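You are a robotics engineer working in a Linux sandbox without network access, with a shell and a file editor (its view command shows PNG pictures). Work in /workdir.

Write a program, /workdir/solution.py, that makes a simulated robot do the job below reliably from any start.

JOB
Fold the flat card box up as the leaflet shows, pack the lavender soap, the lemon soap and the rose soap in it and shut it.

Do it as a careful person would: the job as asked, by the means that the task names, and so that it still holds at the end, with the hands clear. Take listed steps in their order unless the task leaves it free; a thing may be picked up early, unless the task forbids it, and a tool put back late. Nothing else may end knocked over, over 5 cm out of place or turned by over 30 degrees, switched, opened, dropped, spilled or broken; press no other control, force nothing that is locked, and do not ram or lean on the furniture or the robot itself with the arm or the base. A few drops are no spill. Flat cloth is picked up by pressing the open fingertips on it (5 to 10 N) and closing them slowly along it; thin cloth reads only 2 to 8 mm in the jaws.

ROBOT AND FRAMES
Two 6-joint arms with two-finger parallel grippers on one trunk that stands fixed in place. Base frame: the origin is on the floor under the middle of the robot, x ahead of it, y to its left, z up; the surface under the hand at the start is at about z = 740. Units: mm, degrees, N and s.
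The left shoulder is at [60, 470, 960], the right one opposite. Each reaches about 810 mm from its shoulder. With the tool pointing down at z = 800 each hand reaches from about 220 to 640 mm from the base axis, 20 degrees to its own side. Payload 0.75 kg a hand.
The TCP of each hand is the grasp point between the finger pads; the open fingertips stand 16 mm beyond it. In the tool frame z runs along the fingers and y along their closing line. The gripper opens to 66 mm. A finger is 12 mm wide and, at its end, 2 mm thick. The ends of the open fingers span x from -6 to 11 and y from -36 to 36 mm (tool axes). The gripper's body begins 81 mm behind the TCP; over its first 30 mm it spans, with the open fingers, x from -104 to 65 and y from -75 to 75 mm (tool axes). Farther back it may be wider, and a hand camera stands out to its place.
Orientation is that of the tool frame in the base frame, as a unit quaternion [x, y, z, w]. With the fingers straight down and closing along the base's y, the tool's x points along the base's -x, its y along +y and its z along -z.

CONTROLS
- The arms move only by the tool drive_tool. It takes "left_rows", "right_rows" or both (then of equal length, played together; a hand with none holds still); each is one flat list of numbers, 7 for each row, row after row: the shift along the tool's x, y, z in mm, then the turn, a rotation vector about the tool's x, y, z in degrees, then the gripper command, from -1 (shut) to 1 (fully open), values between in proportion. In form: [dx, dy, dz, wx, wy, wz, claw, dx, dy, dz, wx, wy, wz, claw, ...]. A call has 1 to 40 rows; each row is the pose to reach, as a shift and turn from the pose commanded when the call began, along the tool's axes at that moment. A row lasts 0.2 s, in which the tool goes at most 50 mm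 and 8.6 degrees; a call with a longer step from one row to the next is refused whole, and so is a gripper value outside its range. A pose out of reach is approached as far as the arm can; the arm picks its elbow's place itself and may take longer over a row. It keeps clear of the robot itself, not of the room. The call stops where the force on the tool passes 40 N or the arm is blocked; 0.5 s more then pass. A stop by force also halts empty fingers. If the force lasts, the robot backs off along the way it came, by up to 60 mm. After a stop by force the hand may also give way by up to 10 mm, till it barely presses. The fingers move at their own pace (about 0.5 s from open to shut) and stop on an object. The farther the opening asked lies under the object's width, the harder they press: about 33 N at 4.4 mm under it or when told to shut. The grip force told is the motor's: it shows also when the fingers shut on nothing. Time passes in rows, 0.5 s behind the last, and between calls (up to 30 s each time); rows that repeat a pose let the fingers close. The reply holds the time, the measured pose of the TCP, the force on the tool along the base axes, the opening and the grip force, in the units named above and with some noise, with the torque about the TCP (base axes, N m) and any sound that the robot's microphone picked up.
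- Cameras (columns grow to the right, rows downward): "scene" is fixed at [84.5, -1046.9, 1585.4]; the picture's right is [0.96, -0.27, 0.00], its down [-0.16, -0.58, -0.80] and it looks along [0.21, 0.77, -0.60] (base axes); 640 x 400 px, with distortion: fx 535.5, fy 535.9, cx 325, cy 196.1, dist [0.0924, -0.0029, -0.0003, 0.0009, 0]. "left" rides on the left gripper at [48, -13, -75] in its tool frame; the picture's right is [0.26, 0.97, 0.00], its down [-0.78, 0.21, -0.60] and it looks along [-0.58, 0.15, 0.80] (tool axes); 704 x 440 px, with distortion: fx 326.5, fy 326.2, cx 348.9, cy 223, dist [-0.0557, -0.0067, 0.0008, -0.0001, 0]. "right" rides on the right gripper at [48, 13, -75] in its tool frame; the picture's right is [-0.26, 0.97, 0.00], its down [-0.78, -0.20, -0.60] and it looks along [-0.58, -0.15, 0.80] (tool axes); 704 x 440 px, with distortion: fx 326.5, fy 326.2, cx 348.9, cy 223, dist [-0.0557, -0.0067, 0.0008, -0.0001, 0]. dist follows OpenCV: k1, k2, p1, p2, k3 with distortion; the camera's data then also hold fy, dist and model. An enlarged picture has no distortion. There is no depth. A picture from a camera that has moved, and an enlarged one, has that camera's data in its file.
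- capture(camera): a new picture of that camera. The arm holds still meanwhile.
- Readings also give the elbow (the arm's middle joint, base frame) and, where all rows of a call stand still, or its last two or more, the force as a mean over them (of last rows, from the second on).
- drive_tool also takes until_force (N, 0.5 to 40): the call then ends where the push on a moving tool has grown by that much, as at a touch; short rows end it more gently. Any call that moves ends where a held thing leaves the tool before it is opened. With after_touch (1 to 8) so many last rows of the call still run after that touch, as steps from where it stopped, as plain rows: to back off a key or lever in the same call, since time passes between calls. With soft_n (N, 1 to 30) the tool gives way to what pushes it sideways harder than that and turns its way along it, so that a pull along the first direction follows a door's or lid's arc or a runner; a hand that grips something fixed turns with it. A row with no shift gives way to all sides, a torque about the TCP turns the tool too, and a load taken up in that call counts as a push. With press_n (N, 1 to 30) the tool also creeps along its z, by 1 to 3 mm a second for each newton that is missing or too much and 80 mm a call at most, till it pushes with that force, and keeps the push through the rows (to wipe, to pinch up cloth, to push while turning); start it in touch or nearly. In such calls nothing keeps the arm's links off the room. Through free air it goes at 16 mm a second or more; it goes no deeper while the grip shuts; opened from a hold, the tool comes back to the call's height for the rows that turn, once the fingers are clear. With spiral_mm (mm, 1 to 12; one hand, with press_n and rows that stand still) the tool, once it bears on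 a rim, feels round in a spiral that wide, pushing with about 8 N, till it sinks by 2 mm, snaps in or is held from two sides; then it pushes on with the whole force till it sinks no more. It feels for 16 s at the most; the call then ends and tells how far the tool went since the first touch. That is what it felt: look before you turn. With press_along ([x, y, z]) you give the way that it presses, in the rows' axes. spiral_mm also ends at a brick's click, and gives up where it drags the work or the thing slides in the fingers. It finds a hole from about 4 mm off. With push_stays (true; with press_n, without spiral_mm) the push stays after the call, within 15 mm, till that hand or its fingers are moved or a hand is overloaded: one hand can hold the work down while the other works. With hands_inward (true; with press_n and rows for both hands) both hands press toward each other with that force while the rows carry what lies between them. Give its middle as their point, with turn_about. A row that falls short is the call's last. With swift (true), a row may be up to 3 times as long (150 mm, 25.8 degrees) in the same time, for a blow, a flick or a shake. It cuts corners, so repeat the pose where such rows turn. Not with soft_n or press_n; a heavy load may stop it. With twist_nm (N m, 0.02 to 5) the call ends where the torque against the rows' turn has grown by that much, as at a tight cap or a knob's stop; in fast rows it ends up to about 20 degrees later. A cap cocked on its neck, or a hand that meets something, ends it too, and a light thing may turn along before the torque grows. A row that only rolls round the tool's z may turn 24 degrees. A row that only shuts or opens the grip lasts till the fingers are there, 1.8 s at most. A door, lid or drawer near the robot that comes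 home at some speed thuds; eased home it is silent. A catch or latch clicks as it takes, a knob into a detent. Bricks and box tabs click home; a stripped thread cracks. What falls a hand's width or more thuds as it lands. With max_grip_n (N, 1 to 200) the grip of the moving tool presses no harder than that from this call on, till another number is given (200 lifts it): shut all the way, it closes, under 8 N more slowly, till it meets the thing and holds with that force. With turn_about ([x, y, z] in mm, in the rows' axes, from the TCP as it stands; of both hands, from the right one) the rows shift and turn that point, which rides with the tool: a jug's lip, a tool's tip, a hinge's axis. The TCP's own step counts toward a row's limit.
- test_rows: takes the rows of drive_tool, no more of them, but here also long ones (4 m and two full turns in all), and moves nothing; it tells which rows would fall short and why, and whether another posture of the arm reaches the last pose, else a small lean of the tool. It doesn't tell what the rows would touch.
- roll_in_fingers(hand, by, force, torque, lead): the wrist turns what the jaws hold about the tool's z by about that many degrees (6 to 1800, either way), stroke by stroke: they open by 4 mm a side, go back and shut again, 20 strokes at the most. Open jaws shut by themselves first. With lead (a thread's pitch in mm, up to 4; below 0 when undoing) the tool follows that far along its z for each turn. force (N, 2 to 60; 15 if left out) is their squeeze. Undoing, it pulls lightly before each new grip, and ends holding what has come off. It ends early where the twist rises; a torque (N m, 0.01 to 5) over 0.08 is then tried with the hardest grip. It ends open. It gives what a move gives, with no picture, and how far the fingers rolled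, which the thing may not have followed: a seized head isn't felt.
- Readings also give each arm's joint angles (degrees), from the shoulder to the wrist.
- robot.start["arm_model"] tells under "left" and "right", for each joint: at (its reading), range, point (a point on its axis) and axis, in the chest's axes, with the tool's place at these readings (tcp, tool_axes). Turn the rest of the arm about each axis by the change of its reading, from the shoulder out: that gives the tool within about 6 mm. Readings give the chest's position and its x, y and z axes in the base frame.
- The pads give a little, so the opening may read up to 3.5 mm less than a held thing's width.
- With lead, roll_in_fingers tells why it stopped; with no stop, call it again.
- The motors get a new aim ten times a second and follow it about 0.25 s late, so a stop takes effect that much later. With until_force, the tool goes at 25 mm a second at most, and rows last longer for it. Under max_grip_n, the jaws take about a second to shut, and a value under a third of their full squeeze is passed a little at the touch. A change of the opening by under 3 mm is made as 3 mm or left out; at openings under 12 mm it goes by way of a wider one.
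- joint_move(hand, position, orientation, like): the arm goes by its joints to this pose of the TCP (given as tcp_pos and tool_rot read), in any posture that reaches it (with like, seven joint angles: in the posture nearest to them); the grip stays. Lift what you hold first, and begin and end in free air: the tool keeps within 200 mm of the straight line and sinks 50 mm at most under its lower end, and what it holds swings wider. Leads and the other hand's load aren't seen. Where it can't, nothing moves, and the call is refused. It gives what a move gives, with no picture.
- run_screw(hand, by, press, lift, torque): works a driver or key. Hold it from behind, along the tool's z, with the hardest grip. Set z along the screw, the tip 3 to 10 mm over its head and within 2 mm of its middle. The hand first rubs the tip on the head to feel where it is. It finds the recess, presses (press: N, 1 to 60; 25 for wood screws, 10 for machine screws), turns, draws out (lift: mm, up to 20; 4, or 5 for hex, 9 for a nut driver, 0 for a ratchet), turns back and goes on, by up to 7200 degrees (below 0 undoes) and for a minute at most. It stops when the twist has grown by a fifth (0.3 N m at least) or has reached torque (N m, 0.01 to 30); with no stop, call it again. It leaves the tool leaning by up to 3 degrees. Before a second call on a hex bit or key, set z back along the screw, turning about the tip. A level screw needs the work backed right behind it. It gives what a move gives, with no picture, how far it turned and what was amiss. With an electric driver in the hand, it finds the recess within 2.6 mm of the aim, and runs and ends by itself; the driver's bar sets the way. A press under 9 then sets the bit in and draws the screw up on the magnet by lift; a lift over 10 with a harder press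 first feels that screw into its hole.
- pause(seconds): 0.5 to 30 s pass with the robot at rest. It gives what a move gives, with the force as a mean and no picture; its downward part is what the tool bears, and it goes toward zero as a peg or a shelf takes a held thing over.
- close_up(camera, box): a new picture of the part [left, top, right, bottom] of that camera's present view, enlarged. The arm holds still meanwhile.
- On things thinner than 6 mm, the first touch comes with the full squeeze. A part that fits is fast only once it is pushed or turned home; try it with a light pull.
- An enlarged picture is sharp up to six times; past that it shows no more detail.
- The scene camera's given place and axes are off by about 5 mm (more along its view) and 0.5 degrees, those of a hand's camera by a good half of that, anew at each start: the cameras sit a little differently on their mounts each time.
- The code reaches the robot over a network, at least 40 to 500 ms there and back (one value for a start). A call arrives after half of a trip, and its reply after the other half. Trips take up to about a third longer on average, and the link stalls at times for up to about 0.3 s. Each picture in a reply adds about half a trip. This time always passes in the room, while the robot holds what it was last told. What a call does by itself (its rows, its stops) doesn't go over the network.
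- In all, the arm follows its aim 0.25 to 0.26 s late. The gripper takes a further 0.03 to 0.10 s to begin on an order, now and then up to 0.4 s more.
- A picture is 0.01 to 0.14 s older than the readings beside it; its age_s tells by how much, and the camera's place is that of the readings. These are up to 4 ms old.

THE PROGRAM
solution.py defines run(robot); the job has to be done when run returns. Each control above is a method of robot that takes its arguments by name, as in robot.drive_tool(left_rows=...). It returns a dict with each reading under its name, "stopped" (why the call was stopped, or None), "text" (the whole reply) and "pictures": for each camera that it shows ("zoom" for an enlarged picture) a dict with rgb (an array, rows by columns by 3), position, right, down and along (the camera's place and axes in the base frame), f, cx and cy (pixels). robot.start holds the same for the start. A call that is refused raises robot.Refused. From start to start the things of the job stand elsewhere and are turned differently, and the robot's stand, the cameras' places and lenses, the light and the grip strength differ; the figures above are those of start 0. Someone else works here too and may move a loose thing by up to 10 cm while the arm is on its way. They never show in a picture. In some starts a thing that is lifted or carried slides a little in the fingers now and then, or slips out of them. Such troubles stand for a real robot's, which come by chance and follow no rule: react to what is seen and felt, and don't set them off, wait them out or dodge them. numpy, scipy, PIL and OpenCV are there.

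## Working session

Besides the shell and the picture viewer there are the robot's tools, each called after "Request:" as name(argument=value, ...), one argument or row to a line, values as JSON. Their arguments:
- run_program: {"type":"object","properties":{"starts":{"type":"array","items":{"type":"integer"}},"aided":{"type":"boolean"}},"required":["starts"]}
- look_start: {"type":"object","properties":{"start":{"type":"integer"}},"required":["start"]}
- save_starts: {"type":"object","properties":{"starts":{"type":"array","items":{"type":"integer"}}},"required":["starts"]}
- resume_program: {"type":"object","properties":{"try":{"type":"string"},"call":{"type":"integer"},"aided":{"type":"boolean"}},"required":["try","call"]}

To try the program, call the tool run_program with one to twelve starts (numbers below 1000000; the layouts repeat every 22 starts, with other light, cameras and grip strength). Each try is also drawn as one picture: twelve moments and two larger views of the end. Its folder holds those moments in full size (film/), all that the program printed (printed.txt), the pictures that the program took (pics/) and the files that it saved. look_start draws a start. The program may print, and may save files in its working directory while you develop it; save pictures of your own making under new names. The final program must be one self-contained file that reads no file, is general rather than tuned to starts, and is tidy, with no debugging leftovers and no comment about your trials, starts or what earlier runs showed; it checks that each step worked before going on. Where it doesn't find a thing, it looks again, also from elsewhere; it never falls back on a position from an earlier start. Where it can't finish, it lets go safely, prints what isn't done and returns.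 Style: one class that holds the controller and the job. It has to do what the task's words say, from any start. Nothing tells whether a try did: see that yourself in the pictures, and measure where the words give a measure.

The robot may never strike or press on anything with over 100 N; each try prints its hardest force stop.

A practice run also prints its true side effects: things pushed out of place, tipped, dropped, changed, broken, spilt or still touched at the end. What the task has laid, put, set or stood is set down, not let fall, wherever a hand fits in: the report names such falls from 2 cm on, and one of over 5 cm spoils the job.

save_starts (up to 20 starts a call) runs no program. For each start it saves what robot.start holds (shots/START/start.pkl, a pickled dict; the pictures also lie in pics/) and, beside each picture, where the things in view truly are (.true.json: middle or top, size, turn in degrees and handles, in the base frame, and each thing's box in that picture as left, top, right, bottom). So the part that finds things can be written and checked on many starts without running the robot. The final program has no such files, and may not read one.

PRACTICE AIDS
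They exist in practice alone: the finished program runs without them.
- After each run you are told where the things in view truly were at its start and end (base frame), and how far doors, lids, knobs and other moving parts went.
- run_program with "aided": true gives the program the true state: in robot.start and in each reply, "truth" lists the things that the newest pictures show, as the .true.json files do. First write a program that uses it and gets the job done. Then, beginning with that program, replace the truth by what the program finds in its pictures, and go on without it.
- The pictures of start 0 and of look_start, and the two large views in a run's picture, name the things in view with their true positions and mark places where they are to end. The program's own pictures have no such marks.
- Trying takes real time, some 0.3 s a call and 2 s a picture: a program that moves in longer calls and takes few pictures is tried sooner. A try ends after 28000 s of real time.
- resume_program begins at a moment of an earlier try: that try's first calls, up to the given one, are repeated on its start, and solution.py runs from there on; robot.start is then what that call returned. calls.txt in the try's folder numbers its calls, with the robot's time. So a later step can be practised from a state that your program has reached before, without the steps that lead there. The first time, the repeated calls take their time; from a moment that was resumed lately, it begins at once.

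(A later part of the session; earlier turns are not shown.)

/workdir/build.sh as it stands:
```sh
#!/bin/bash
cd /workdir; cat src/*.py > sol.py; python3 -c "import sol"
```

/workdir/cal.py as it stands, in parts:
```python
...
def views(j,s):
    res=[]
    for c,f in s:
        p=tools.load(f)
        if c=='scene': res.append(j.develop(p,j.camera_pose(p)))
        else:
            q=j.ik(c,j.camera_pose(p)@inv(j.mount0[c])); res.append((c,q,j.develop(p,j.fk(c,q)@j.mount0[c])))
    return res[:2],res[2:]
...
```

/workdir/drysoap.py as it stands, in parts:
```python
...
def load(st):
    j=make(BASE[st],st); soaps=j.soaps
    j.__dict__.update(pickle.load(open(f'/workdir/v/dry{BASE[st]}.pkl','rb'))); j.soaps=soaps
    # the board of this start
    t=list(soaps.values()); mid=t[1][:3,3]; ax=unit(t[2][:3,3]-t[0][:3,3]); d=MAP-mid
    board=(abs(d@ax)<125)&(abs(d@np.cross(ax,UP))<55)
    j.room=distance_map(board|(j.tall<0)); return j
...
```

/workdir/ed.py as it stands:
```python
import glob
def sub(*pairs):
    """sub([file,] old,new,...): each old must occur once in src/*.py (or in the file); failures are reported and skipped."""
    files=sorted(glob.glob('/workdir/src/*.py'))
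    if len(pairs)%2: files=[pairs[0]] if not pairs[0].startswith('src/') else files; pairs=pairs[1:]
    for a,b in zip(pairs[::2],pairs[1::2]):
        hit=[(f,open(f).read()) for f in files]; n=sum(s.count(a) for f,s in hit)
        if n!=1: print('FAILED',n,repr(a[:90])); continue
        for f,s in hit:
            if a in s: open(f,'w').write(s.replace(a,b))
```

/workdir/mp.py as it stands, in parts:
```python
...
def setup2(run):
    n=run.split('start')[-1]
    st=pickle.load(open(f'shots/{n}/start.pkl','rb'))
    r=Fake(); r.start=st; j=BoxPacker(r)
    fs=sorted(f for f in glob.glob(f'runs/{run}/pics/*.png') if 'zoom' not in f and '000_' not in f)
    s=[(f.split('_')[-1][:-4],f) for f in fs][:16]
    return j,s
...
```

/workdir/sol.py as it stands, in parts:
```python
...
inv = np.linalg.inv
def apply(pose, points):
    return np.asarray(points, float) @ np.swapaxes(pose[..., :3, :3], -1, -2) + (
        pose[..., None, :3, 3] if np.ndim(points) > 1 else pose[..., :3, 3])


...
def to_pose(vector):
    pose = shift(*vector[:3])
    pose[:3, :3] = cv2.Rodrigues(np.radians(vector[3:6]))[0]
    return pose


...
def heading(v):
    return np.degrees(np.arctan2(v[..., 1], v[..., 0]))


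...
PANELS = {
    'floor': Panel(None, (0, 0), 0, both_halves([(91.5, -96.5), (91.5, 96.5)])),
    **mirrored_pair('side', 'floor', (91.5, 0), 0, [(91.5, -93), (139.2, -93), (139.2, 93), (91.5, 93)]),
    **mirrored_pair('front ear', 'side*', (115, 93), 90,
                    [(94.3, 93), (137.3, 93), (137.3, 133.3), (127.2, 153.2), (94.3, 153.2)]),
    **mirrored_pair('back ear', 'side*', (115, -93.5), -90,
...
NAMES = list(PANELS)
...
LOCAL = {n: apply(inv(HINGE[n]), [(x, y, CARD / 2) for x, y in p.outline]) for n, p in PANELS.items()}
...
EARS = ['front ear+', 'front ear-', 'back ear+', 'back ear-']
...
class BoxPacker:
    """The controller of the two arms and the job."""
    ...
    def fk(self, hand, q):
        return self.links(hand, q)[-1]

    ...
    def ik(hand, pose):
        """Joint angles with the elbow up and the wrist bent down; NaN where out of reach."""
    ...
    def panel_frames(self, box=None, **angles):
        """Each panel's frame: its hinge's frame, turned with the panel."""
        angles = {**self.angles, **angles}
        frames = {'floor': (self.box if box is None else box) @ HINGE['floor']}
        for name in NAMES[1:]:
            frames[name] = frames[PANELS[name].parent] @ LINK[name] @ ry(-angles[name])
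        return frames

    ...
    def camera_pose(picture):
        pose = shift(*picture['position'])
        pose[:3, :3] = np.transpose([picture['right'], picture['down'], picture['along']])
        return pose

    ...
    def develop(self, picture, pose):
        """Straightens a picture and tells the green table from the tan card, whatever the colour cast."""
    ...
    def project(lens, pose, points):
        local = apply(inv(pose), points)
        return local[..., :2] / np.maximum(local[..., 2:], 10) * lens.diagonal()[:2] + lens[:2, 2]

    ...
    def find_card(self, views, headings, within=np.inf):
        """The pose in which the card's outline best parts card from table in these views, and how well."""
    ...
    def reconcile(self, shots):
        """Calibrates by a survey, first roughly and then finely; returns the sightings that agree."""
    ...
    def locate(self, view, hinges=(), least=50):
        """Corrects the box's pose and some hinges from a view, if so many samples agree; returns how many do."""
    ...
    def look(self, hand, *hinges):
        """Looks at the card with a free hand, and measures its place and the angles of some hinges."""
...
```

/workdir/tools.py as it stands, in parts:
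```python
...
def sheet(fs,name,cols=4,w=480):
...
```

View /workdir/v/s.png

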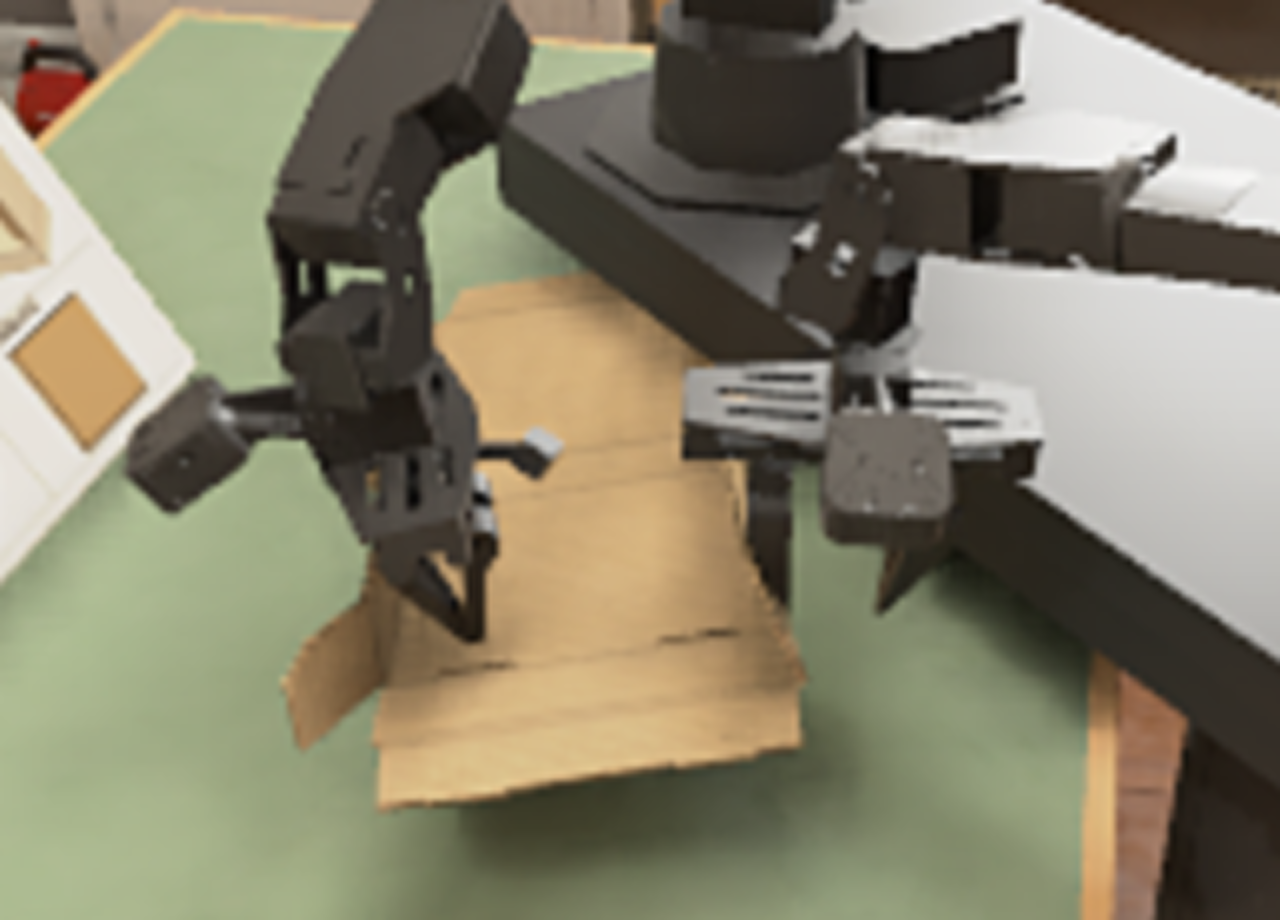

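Request:
save_starts(
  starts=[248,227,237,207,246,254],
)

```text
shots/248: start.pkl, pics/000_scene.true.json, pics/000_right.true.json, pics/000_left.true.json
shots/227: start.pkl, pics/000_scene.true.json, pics/000_right.true.json, pics/000_left.true.json
shots/237: start.pkl, pics/000_scene.true.json, pics/000_right.true.json, pics/000_left.true.json
shots/207: start.pkl, pics/000_scene.true.json, pics/000_right.true.json, pics/000_left.true.json
shots/246: start.pkl, pics/000_scene.true.json, pics/000_right.true.json, pics/000_left.true.json
shots/254: start.pkl, pics/000_scene.true.json, pics/000_right.true.json, pics/000_left.true.json
```

```bash
cd /workdir && cat cal.py | head -40; ls shots | tr '\n' ' '; nproc; for r in 089_start227 089_start237 086_start207 090_start246 090_start254; do echo $r; ls runs/$r/pics/*.png | xargs -n1 basename | sed 's/.png//' | tr '\n' ' ' | cut -c1-600; echo; awk '$4=="pause"||$4=="capture"{printf "%s:%s ", $1,substr($4,1,2)}' runs/$r/calls.txt | cut -c1-420; echo; done; cat runs/084_start20[56]/printed.txt runs/084_start213/printed.txt runs/086_start212/printed.txt | cut -c1-100
```

```text
from devrun import *
import tools,glob,json,sys
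class Fake:
    Refused=Exception
def setup(run):
    log=pickle.load(open(f'runs/{run}/log.pkl','rb')); st=dict(log[0][2])
    st['pictures']={c:tools.load(f'runs/{run}/pics/000_{c}.png') for c in ('left','right','scene')}
    r=Fake(); r.start=st; j=BoxPacker(r)
    t=[x for x in st['truth'] if x['name']=='flat card box'][0]
    true=shift(*t['centre'][:2],740)@rz(t['yaw']+180)
    fs=sorted(f for f in glob.glob(f'runs/{run}/pics/*.png') if 'zoom' not in f and '000_' not in f)
    sets=[]
    for f in fs:
        c=f.split('_')[-1][:-4]
        if c=='scene':
            if not sets or sets[-1][-1][0]!='scene': sets.append([])
        sets[-1].append((c,f))
    out=[]
    for s in sets[:4]:
        if [c for c,_ in s[:16]]==['scene']*2+['right']*7+['left']*7: out.append(s[:16])
    return j,true,out
def views(j,s):
    res=[]
    for c,f in s:
        p=tools.load(f)
        if c=='scene': res.append(j.develop(p,j.camera_pose(p)))
        else:
            q=j.ik(c,j.camera_pose(p)@inv(j.mount0[c])); res.append((c,q,j.develop(p,j.fk(c,q)@j.mount0[c])))
    return res[:2],res[2:]
if __name__=='__main__':
  for run in sys.argv[1:]:
    j,true,sets=setup(run)
    for s in sets:
        sc,vs=views(j,s)
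        j.box=shift(0,0,TABLE); j.box,score=j.find_card(sc,range(0,360,4)); print(run,'scene',to_vector(inv(true)@j.box),score)
        for c,q,v in vs:
            b,s0=j.find_card([v],heading(j.box[:3,0])+np.arange(-12,13,3))
            b2,_,n=j.fit_card([v],b,[100,100,50,20,20,30],reaches=(36,24,14,8,4,3,3))
            print(c,to_vector(inv(true)@b)[[0,1,5]],'%.2f'%s0,to_vector(inv(true)@b2),n)
0 1 10 11 12 13 14 15 16 17 18 19 198 199 2 20 200 201 204 205 206 207 208 209 21 212 213 215 216 22 227 23 237 24 246 248 25 254 26 27 28 29 3 30 31 32 33 34 35 36 37 38 39 4 5 6 7 8 9 2
089_start227
000_left 000_right 000_scene 001_scene 004_scene 007_right 009_right 012_right 014_right 017_right 019_right 022_right 026_left 028_left 031_left 033_left 036_left 038_left 041_left 064_right 088_right 098_right 104_left 127_left 130_left 136_right 141_left 164_right 169_left 190_right 196_left 218_right 225_right 232_right 237_left 259_right 264_left 286_left 294_right 302_right 316_right 320_right 325_right 339_right 344_left 357_left 378_left 384_left 386_left 421_left 425_right 441_right 452_right 460_left 464_right 475_right 482_right 487_left 489_left 491_left 500_left 502_left 505_right

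1:ca 4:ca 6:ca 8:ca 10:ca 12:ca 14:ca 16:ca 18:ca 21:ca 23:ca 25:ca 27:ca 29:ca 31:ca 33:ca 49:ca 66:pa 69:ca 77:ca 82:ca 99:pa 102:ca 104:ca 109:ca 114:ca 134:ca 139:ca 158:ca 163:ca 183:ca 189:ca 195:ca 200:ca 220:ca 225:ca 242:pa 245:ca 253:ca 257:pa 260:ca 264:pa 273:ca 276:ca 281:ca 285:pa 294:ca 299:ca 303:pa 311:ca 328:pa 331:ca 337:ca 339:ca 347:pa 372:ca 376:ca 388:pa 391:ca 395:pa 396:pa 397:pa 398:pa 401:c

089_start237
000_left 000_right 000_scene 001_scene 004_scene 007_right 009_right 011_right 014_right 016_right 019_right 021_right 026_left 028_left 031_left 033_left 036_left 038_left 040_left 063_right 088_right 098_right 104_left 127_left 129_left 136_right 142_left 159_left 169_right 177_right 192_left 197_right 212_right 218_right 232_right 238_left 259_left 265_left 271_right 276_left 304_left 308_right 324_right 335_right 343_left 348_right 359_right 366_right 371_left 373_left 375_left 384_left 386_left 389_right 391_right 401_right 403_right 406_right 415_right 423_left 427_right 429_right 456_ri

1:ca 4:ca 6:ca 8:ca 10:ca 12:ca 14:ca 16:ca 18:ca 21:ca 23:ca 25:ca 27:ca 29:ca 31:ca 33:ca 49:ca 66:pa 69:ca 77:ca 82:ca 99:pa 102:ca 104:ca 109:ca 114:ca 127:pa 130:ca 138:ca 142:pa 145:ca 149:pa 158:ca 163:ca 167:pa 176:ca 181:ca 185:pa 194:ca 199:ca 216:pa 219:ca 225:ca 230:ca 235:ca 243:pa 261:ca 265:ca 277:pa 280:ca 284:pa 285:pa 286:pa 287:pa 290:ca 298:ca 302:ca 306:pa 307:pa 308:pa 309:pa 312:ca 316:pa 319:c

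086_start207
000_left 000_right 000_scene 001_scene 004_scene 008_right 011_right 013_right 016_right 019_right 022_right 024_right 029_left 031_left 034_left 036_left 039_left 041_left 044_left 066_right 090_right 100_right 106_left 129_left 135_right 141_left 164_left 166_left 174_left 187_right 199_right 214_left 220_left 233_left 255_left 261_left 288_right 304_right 316_right 325_left 329_right 340_right 348_right 352_scene 354_left 356_left 358_left 360_left 369_left 372_left 382_left 384_left 393_left 396_left 403_left 405_left 414_left 419_right 446_right 

1:ca 4:ca 7:ca 9:ca 11:ca 13:ca 15:ca 17:ca 19:ca 22:ca 24:ca 26:ca 28:ca 30:ca 32:ca 34:ca 50:ca 67:pa 70:ca 78:ca 83:ca 100:pa 103:ca 108:ca 113:ca 130:pa 133:ca 135:ca 142:ca 146:pa 153:ca 157:pa 164:ca 168:pa 177:ca 182:ca 186:pa 194:ca 211:pa 214:ca 220:ca 228:pa 245:ca 257:pa 260:ca 265:pa 266:pa 267:pa 268:pa 271:ca 279:ca 283:ca 287:pa 288:pa 289:pa 290:pa 293:ca 297:pa 300:ca 304:ca 306:ca 308:ca 310:ca 312:

090_start246
000_left 000_right 000_scene 001_scene 004_scene 007_right 009_right 012_right 014_right 017_right 020_right 023_right 027_left 029_left 032_left 034_left 037_left 040_left 042_left 065_left 090_left 093_left 103_left 109_right 132_right 141_left 149_left 162_right 177_left 183_right 195_left 217_left 223_left 250_right 266_right 278_right 286_left 291_right 302_right 309_right 314_left 316_left 318_left 328_left 330_left 332_left 341_left 343_left 346_left 355_left 359_right 387_right 

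1:ca 4:ca 6:ca 8:ca 10:ca 12:ca 14:ca 16:ca 18:ca 21:ca 23:ca 25:ca 27:ca 29:ca 31:ca 33:ca 49:ca 67:pa 70:ca 72:ca 80:ca 85:ca 102:pa 105:ca 113:ca 117:pa 120:ca 124:pa 131:ca 135:pa 144:ca 149:ca 153:pa 160:ca 177:pa 180:ca 186:ca 194:pa 211:ca 223:pa 226:ca 230:pa 231:pa 232:pa 233:pa 236:ca 244:ca 248:ca 252:pa 253:pa 254:pa 255:pa 258:ca 262:pa 265:ca 269:ca 271:ca 273:ca 282:ca 284:ca 286:ca 295:ca 297:ca 299:c

090_start254
000_left 000_right 000_scene 001_scene 004_scene 007_right 009_right 011_right 014_right 016_right 019_right 021_right 026_left 028_left 031_left 033_left 035_left 038_left 040_left 063_right 087_right 097_right 104_left 127_left 137_right 145_right 158_left 174_right 179_right 194_right 200_left 221_left 228_left 256_left 260_right 276_right 285_left 289_right 300_right 309_left 313_right 324_right 332_right 336_left 338_left 340_left 350_left 352_left 354_left 363_left 366_right 368_right 370_right 380_right 385_right 413_right 

1:ca 4:ca 6:ca 8:ca 10:ca 12:ca 14:ca 16:ca 18:ca 21:ca 23:ca 25:ca 27:ca 29:ca 31:ca 33:ca 49:ca 66:pa 69:ca 77:ca 83:ca 100:pa 103:ca 111:ca 115:pa 118:ca 122:pa 129:ca 133:pa 142:ca 147:ca 151:pa 160:ca 165:ca 182:pa 185:ca 191:ca 199:pa 217:ca 221:ca 233:pa 236:ca 244:ca 248:ca 252:pa 253:pa 254:pa 255:pa 258:ca 266:ca 270:ca 274:pa 275:pa 276:pa 277:pa 280:ca 284:pa 287:ca 291:ca 293:ca 295:ca 304:ca 306:ca 308:

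Trouble: there is no place for the box where the hands can work on it
The box is folded, packed and shut.
Trouble: the rose soap is not to be seen
The box is folded, packed and shut.
Trouble: the side- has come to only 15 degrees
The box is folded, packed and shut.
Trouble: there is no place for the box where the hands can work on it
The box is folded, packed and shut.
```

```bash
cd /workdir && cat > sdl.py <<'E'
from mp import *
import copy
CASES={'090_start248':[('104_left','side-',['127_left','133_right']),('139_left','side-',['161_left','164_left','169_right']),('175_left','side-',['193_left','199_right']),('064_right','side+',['088_right'])],
'089_start227':[('104_left','side-',['127_left','130_left','136_right']),('264_left','side-',['286_left']),('064_right','side+',['088_right'])],
'089_start237':[('104_left','side-',['127_left','129_left','136_right']),('142_left','side-',['159_left']),('063_right','side+',['088_right'])],
'086_start207':[('106_left','side-',['129_left','135_right']),('141_left','side-',['164_left','166_left']),('066_right','side+',['090_right'])],
'090_start246':[('065_left','side+',['090_left','093_left']),('109_right','side-',['132_right'])],
'090_start254':[('063_right','side+',['087_right']),('104_left','side-',['127_left'])]}
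def hv(j,run,n):
    p=tools.load(f'runs/{run}/pics/{n}.png'); c=n.split('_')[1]
    q=j.ik(c,j.camera_pose(p)@inv(j.mount0[c])); return j.develop(p,j.fk(c,q+j.offset[c])@j.mount[c])
if __name__=='__main__':
  for run in sys.argv[1:]:
    j,s=setup2(run); sc,vs=views(j,s); j.box,score=j.find_card(sc,range(0,360,4)); j.reconcile(vs); first=j.box; out=[]
    for pre,name,posts in CASES[run]:
        j.angles=dict.fromkeys(NAMES,0.); j.box=first
        if name=='side-': j.angles.update({'side+':91.,'front ear+':-30.,'back ear+':-30.})
        v=hv(j,run,pre); j.box,sc_=j.find_card([v],heading(first[:3,0])+np.arange(-60,61,3)); n=j.locate(v)
        print(run,pre,n,j.box[:3,3],heading(j.box[:3,0]),flush=True)
        out.append((name,j.box,dict(j.angles),[(p,hv(j,run,p)) for p in posts]))
    pickle.dump(out,open(f'/tmp/sd_{run}.pkl','wb'))
E
time (python3 sdl.py 090_start248 089_start227 090_start246 > /tmp/a.txt 2>&1 & python3 sdl.py 089_start237 086_start207 090_start254 > /tmp/b.txt 2>&1; wait); cat /tmp/a.txt /tmp/b.txt
cat > sde.py <<'E'
from sdl import *
j,s=setup2('090_start248')
def show(self,fits): print('      ',[(round(list(f[1].values())[0]),int(f[2])) for f in fits],end='')
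BoxPacker.note_fit=show
ims=[]
for run in CASES:
    for name,box,angles,posts in pickle.load(open(f'/tmp/sd_{run}.pkl','rb')):
        ears=[e for e in EARS if PANELS[e].parent==name]
        for p,v in posts:
            j.box,j.angles=box,dict(angles); j.angles.update({name:90.,**dict.fromkeys(ears,-28.)})
            print(run,p,name,end=''); n=j.locate(v,(name,)); print(' ->',round(j.angles[name]),n,flush=True)
            im=v.rgb.clip(0,255).astype(np.uint8).copy()
            for nm,fr in j.panel_frames().items():
                if nm in (name,*ears,'floor'): cv2.polylines(im,[j.project(v.lens,v.pose,apply(fr,LOCAL[nm])).round().astype(np.int32)],True,(255,0,0),1)
            cv2.putText(im,f'{run[-3:]} {p} {j.angles[name]:.0f} n{n}',(5,30),0,1,(0,0,255),2); ims.append(im)
tools.sheet(ims,'s',5,400)
E
time python3 sde.py
```

```text
090_start248 104_left 210 [ 352.9 -215.5  750.2] -33.5449840373908
090_start248 139_left 179 [ 354.5 -218.3  750.2] -33.22261797129759
090_start248 175_left 129 [ 353.6 -219.9  750.2] -33.09730037736696
090_start248 064_right 136 [ 268.4 -200.7  750.2] -45.18589723839695
089_start227 104_left 127 [ 354.1 -217.7  747.6] -34.6037618559249
089_start227 264_left 128 [ 358.4 -224.4  747.6] -34.81558232534424
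089_start227 064_right 144 [ 261.6 -199.9  747.6] -46.39028718433999
090_start246 065_left 225 [327.7  -3.1 740.8] -0.11928242793372915
090_start246 109_right 237 [384.6   0.5 740.8] 12.399220544511124
089_start237 104_left 163 [ 354.4 -195.3  742.1] -34.08805122890082
089_start237 142_left 134 [ 355.4 -195.9  742.1] -34.28600725512157
089_start237 063_right 133 [ 264.5 -205.6  742.1] -45.583830214717224
086_start207 106_left 130 [370.1 -80.  741.7] -32.25970407540191
086_start207 141_left 133 [372.2 -78.6 741.7] -32.04513552569878
086_start207 066_right 189 [ 336.9 -125.5  741.7] -44.0315179977649
090_start254 063_right 136 [ 260.9 -193.7  740.6] -45.52478704130769
090_start254 104_left 156 [ 354.8 -175.4  740.6] -33.384155551658964
090_start248 127_left side-       [(88, 132), (-1, 175), (24, 186), (-1, 175)] -> 24 186
090_start248 133_right side-       [(90, 120), (0, 152), (-3, 143), (-3, 142)] -> 0 152
090_start248 161_left side-       [(83, 38), (-4, 83), (-4, 83), (-4, 83)] -> -4 83
090_start248 164_left side-       [(96, 136), (40, 129), (87, 134), (92, 136)] -> 96 136
090_start248 169_right side-       [(86, 139), (44, 137), (85, 139), (86, 138)] -> 86 139
090_start248 193_left side-       [(95, 49), (-11, 90), (-11, 90), (-11, 90)] -> -11 90
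090_start248 199_right side-       [(90, 119), (92, 119), (90, 120), (90, 120)] -> 90 120
090_start248 088_right side+       [(92, 108), (92, 109), (92, 109), (92, 109)] -> 92 109
089_start227 127_left side-       [(92, 24), (21, 72), (21, 72), (21, 72)] -> 21 72
089_start227 130_left side-       [(100, 126), (-2, 173), (-2, 174), (-2, 174)] -> -2 174
089_start227 136_right side-       [(90, 96), (-1, 134), (-1, 125), (-1, 133)] -> -1 134
089_start227 286_left side-       [(91, 113), (91, 113), (91, 112), (91, 112)] -> 91 113
089_start227 088_right side+       [(93, 103), (93, 104), (93, 104), (93, 104)] -> 93 104
089_start237 127_left side-       [(78, 8), (21, 61), (20, 65), (20, 65)] -> 20 65
089_start237 129_left side-       [(81, 105), (32, 105), (80, 107), (80, 107)] -> 80 107
089_start237 136_right side-       [(90, 125), (28, 125), (90, 125), (90, 125)] -> 90 125
089_start237 159_left side-       [(92, 100), (92, 101), (92, 101), (92, 101)] -> 92 101
089_start237 088_right side+       [(92, 105), (92, 105), (92, 105), (92, 105)] -> 92 105
086_start207 129_left side-       [(90, 65), (19, 131), (19, 132), (19, 132)] -> 19 132
086_start207 135_right side-       [(94, 118), (5, 158), (5, 156), (5, 156)] -> 5 158
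086_start207 164_left side-       [(87, 64), (87, 63), (93, 67), (93, 71)] -> 93 71
086_start207 166_left side-       [(93, 128), (93, 132), (92, 128), (92, 125)] -> 93 132
086_start207 090_right side+       [(94, 104), (94, 104), (94, 104), (94, 104)] -> 94 104
090_start246 090_left side+       [(84, 78), (84, 78), (84, 78), (87, 22)] -> 84 78
090_start246 093_left side+       [(85, 167), (85, 167), (85, 166), (85, 166)] -> 85 167
090_start246 132_right side-       [(93, 104), (93, 105), (93, 105), (93, 105)] -> 93 105
090_start254 087_right side+       [(94, 100), (94, 101), (94, 99), (94, 99)] -> 94 101
090_start254 127_left side-       [(99, 73), (99, 72), (99, 76), (99, 76)] -> 99 76
real	0m28.654s
user	0m54.139s
sys	0m0.742s

real	0m17.807s
user	0m17.614s
sys	0m0.177s
```

View /workdir/v/s.png

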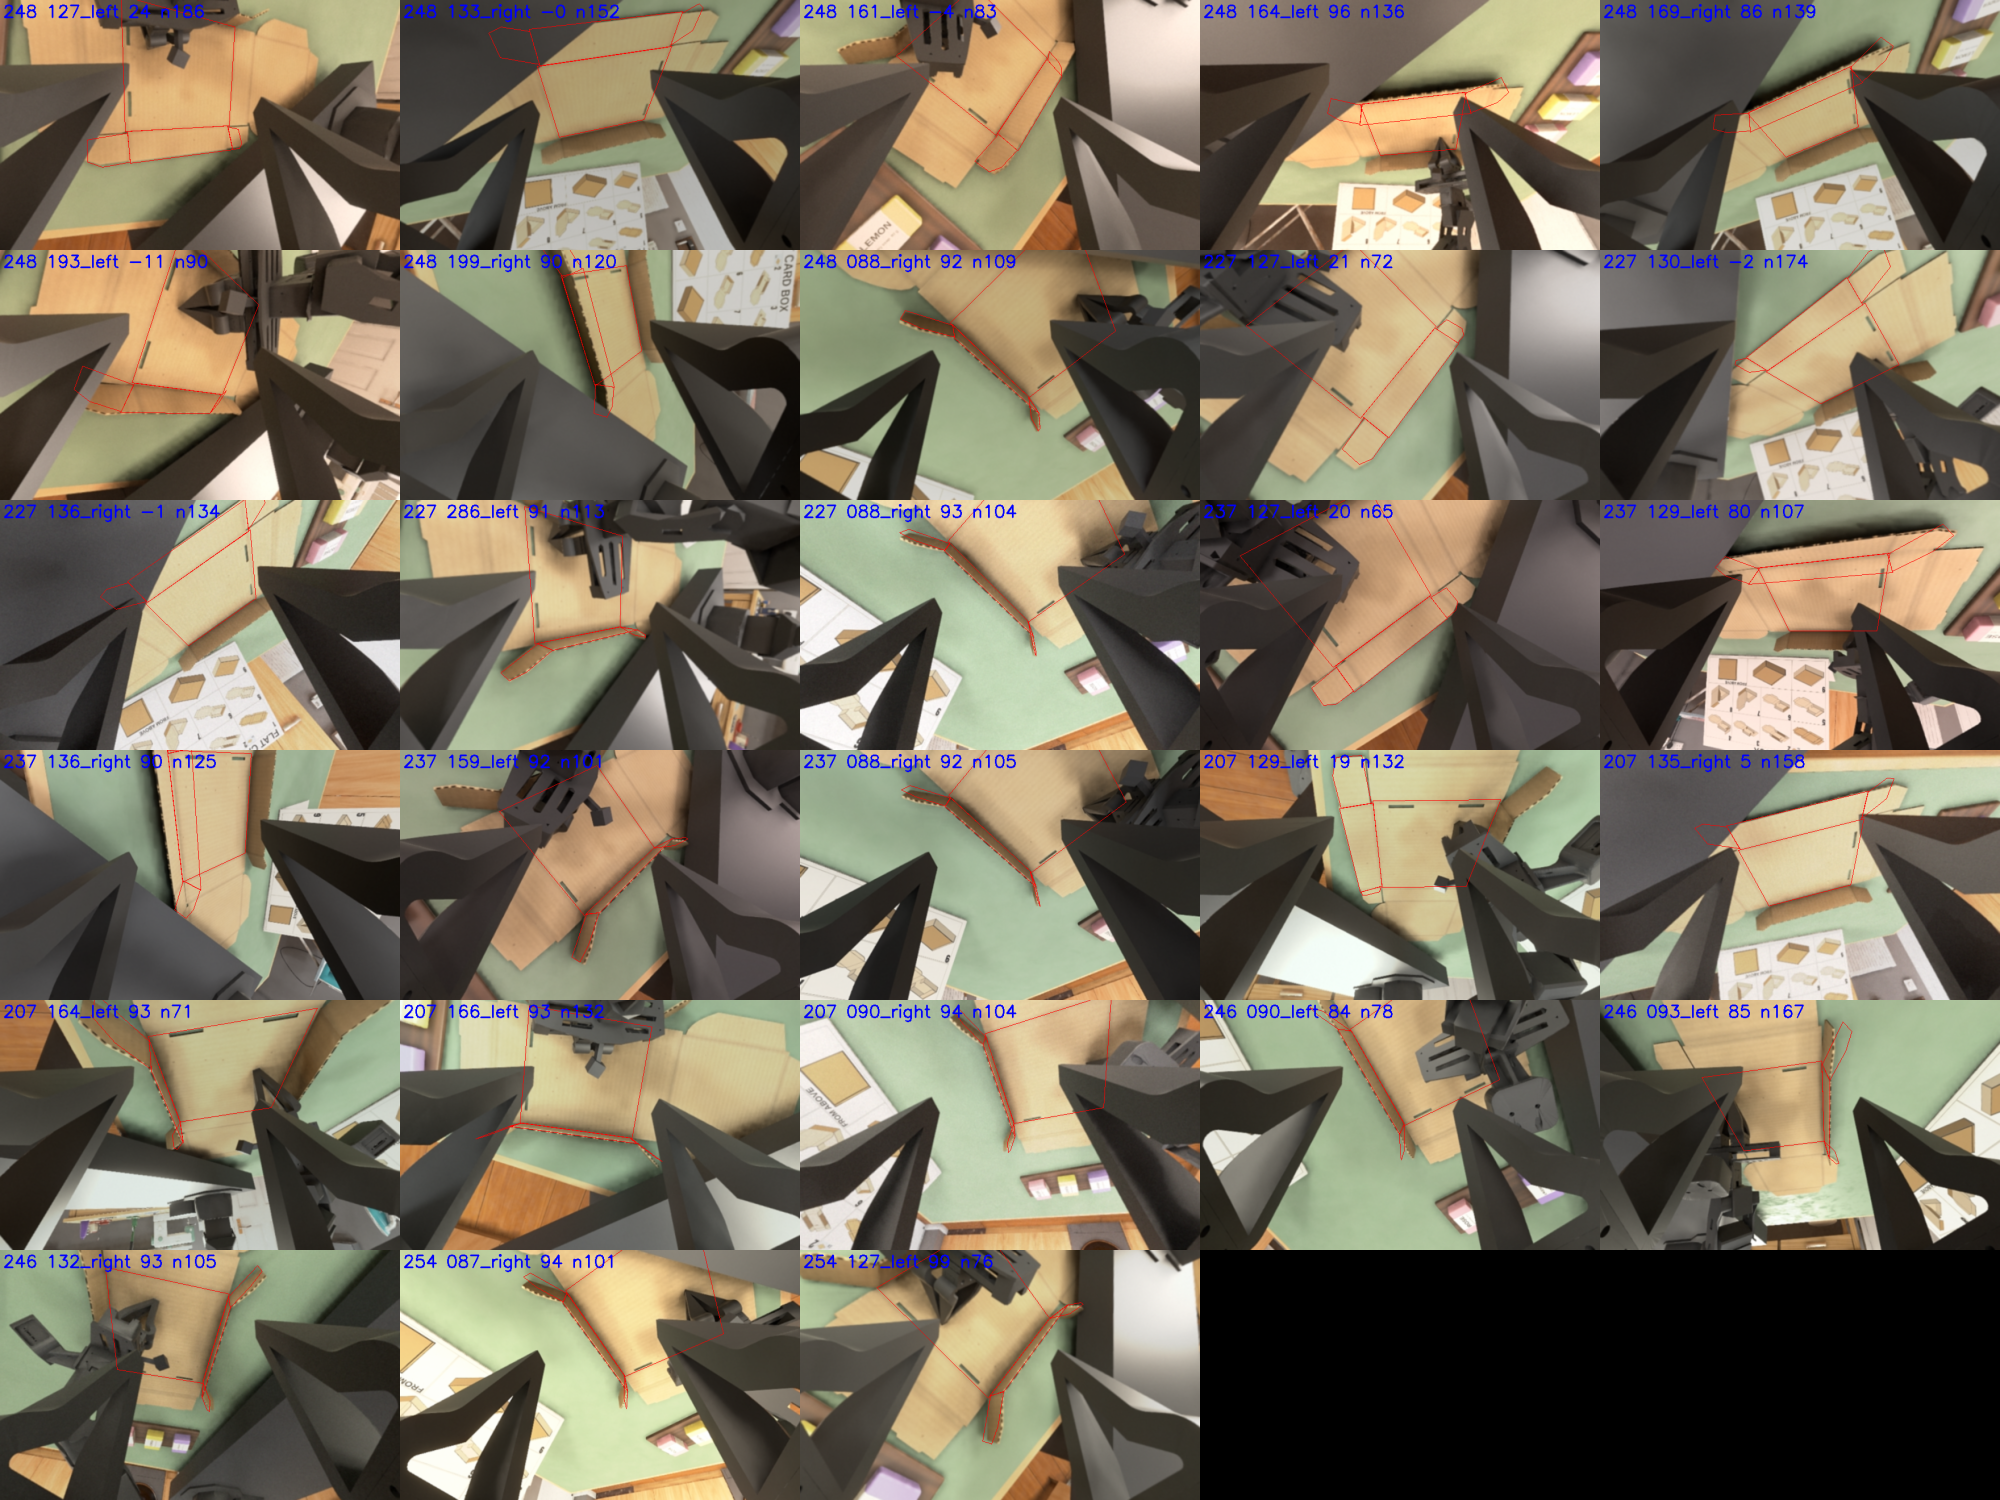

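```bash
cd /workdir && python3 - <<'E'
from ed import sub
sub('''    def fit_card(self, views, box''','''    @staticmethod
    def with_ears(angles):
        """Adds to the angles of sides those of their ears, which the floor turns outward as a side is bent far over."""
        return {**angles, **{ear: np.clip(3.7 * (84 - angles[PANELS[ear].parent]), -37, 0)
                             for ear in EARS if PANELS[ear].parent in angles}}

    def fit_card(self, views, box''')
sub('''to_pose(x[:6]), **dict(zip(hinges, x[6:])))
''','''to_pose(x[:6]), **self.with_ears(dict(zip(hinges, x[6:]))))
''')
sub('''            for name, frame in self.panel_frames(**angles).items():
                corners = self.project(view.lens, view.pose, apply(frame, LOCAL[name]))
''','''            for name, frame in self.panel_frames(**self.with_ears(angles)).items():
                corners = self.project(view.lens, view.pose, apply(frame, LOCAL[name]))
''')
sub("        self.angles.update(likely)\n","        self.angles.update(self.with_ears(likely))\n")
sub("        self.angles.update(angles if agreeing >= least else expected)\n","        self.angles.update(self.with_ears(angles if agreeing >= least else expected))\n")
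sub('''            self.angles.update(dict.fromkeys(ears, -28.))
            self.look(hand, name)
        self.angles.update(dict.fromkeys(ears, np.clip(3.7 * (84 - self.angles[name]), -37, 0)))
''','''            self.angles.update(self.with_ears({name: 91.5}))
            self.look(hand, name)
''')
E
./build.sh; sed -i 's/j.angles.update({name:90.,\*\*dict.fromkeys(ears,-28.)})/j.angles.update(j.with_ears({name:float(sys.argv[1])}))/' sde.py; python3 sde.py 91.5 > /tmp/a.txt & python3 sde.py 0 > /tmp/b.txt; wait; cat /tmp/a.txt; echo; cat /tmp/b.txt
```

```text
090_start248 127_left side-       [(91, 132), (40, 182), (40, 182), (40, 182)] -> 40 182
090_start248 133_right side-       [(103, 120), (-1, 173), (-1, 173), (-1, 173)] -> -1 173
090_start248 161_left side-       [(94, 39), (50, 97), (50, 96), (50, 96)] -> 50 97
090_start248 164_left side-       [(88, 126), (46, 137), (46, 137), (46, 137)] -> 46 137
090_start248 169_right side-       [(86, 138), (44, 140), (44, 142), (43, 133)] -> 44 142
090_start248 193_left side-       [(80, 83), (76, 83), (76, 83), (76, 83)] -> 80 83
090_start248 199_right side-       [(92, 119), (88, 119), (92, 120), (92, 120)] -> 92 120
090_start248 088_right side+       [(92, 123), (92, 123), (93, 124), (93, 124)] -> 93 124
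089_start227 127_left side-       [(91, 24), (-3, 100), (-3, 100), (-3, 99)] -> -3 100
089_start227 130_left side-       [(92, 125), (-1, 196), (-1, 196), (-1, 196)] -> -1 196
089_start227 136_right side-       [(92, 96), (0, 125), (1, 121), (0, 124)] -> 0 125
089_start227 286_left side-       [(92, 114), (92, 113), (92, 114), (92, 115)] -> 92 115
089_start227 088_right side+       [(92, 131), (92, 131), (92, 129), (92, 129)] -> 92 131
089_start237 127_left side-       [(91, 11), (35, 70), (35, 70), (35, 70)] -> 35 70
089_start237 129_left side-       [(92, 102), (32, 111), (32, 112), (32, 112)] -> 32 112
089_start237 136_right side-       [(92, 125), (28, 125), (92, 125), (92, 125)] -> 92 125
089_start237 159_left side-       [(93, 118), (93, 119), (93, 117), (93, 118)] -> 93 119
089_start237 088_right side+       [(93, 132), (93, 132), (93, 132), (93, 132)] -> 93 132
086_start207 129_left side-       [(84, 71), (6, 150), (6, 150), (5, 148)] -> 6 150
086_start207 135_right side-       [(88, 119), (4, 176), (4, 179), (4, 181)] -> 4 181
086_start207 164_left side-       [(94, 96), (94, 69), (94, 69), (94, 93)] -> 94 96
086_start207 166_left side-       [(94, 137), (94, 145), (94, 148), (94, 145)] -> 94 148
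086_start207 090_right side+       [(94, 138), (94, 142), (94, 137), (94, 137)] -> 94 142
090_start246 090_left side+       [(86, 112), (86, 112), (86, 111), (86, 111)] -> 86 112
090_start246 093_left side+       [(85, 200), (85, 201), (85, 200), (85, 200)] -> 85 201
090_start246 132_right side-       [(94, 148), (94, 149), (94, 148), (94, 147)] -> 94 149
090_start254 087_right side+       [(95, 124), (95, 124), (95, 125), (95, 124)] -> 95 125
090_start254 127_left side-       [(99, 89), (99, 91), (98, 91), (98, 91)] -> 99 91

090_start248 127_left side-       [(0, 188), (40, 182), (0, 188), (0, 188)] -> 0 188
090_start248 133_right side-       [(-1, 173), (-1, 173), (-1, 173), (-1, 173)] -> -1 173
090_start248 161_left side-       [(-4, 91), (50, 97), (50, 96), (50, 96)] -> 50 97
090_start248 164_left side-       [(0, 127), (46, 137), (46, 137), (46, 137)] -> 46 137
090_start248 169_right side-       [(0, 137), (44, 140), (44, 142), (43, 133)] -> 44 142
090_start248 193_left side-       [(-10, 92), (76, 83), (-9, 96), (-11, 91)] -> -9 96
090_start248 199_right side-       [(0, 119), (40, 119), (0, 120), (0, 119)] -> 0 120
090_start248 088_right side+       [(3, 51), (92, 123), (93, 124), (93, 124)] -> 93 124
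089_start227 127_left side-       [(-3, 100), (-3, 100), (-3, 100), (-3, 99)] -> -3 100
089_start227 130_left side-       [(-1, 196), (-1, 196), (-1, 196), (-1, 196)] -> -1 196
089_start227 136_right side-       [(0, 125), (0, 125), (1, 121), (0, 124)] -> 0 125
089_start227 286_left side-       [(-9, 46), (92, 113), (92, 114), (92, 115)] -> 92 115
089_start227 088_right side+       [(-19, 34), (92, 131), (92, 129), (92, 129)] -> 92 131
089_start237 127_left side-       [(10, 69), (35, 70), (35, 70), (35, 70)] -> 35 70
089_start237 129_left side-       [(32, 0), (32, 111), (32, 112), (32, 112)] -> 32 112
089_start237 136_right side-       [(0, 125), (24, 125), (0, 125), (0, 125)] -> 0 125
089_start237 159_left side-       [(-4, 61), (93, 119), (93, 117), (93, 118)] -> 93 119
089_start237 088_right side+       [(0, 39), (93, 132), (93, 132), (93, 132)] -> 93 132
086_start207 129_left side-       [(5, 147), (6, 150), (6, 150), (5, 148)] -> 6 150
086_start207 135_right side-       [(4, 176), (4, 176), (4, 179), (4, 181)] -> 4 181
086_start207 164_left side-       [(-2, 38), (94, 69), (94, 69), (94, 93)] -> 94 93
086_start207 166_left side-       [(4, 80), (94, 145), (94, 148), (94, 145)] -> 94 148
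086_start207 090_right side+       [(1, 59), (94, 142), (94, 137), (94, 137)] -> 94 142
090_start246 090_left side+       [(4, 32), (86, 112), (86, 111), (86, 111)] -> 86 112
090_start246 093_left side+       [(1, 135), (85, 201), (85, 200), (85, 200)] -> 85 201
090_start246 132_right side-       [(1, 57), (94, 149), (94, 148), (94, 147)] -> 94 149
090_start254 087_right side+       [(-1, 50), (95, 124), (95, 125), (95, 124)] -> 95 125
090_start254 127_left side-       [(-2, 33), (99, 91), (98, 91), (98, 91)] -> 99 91
```

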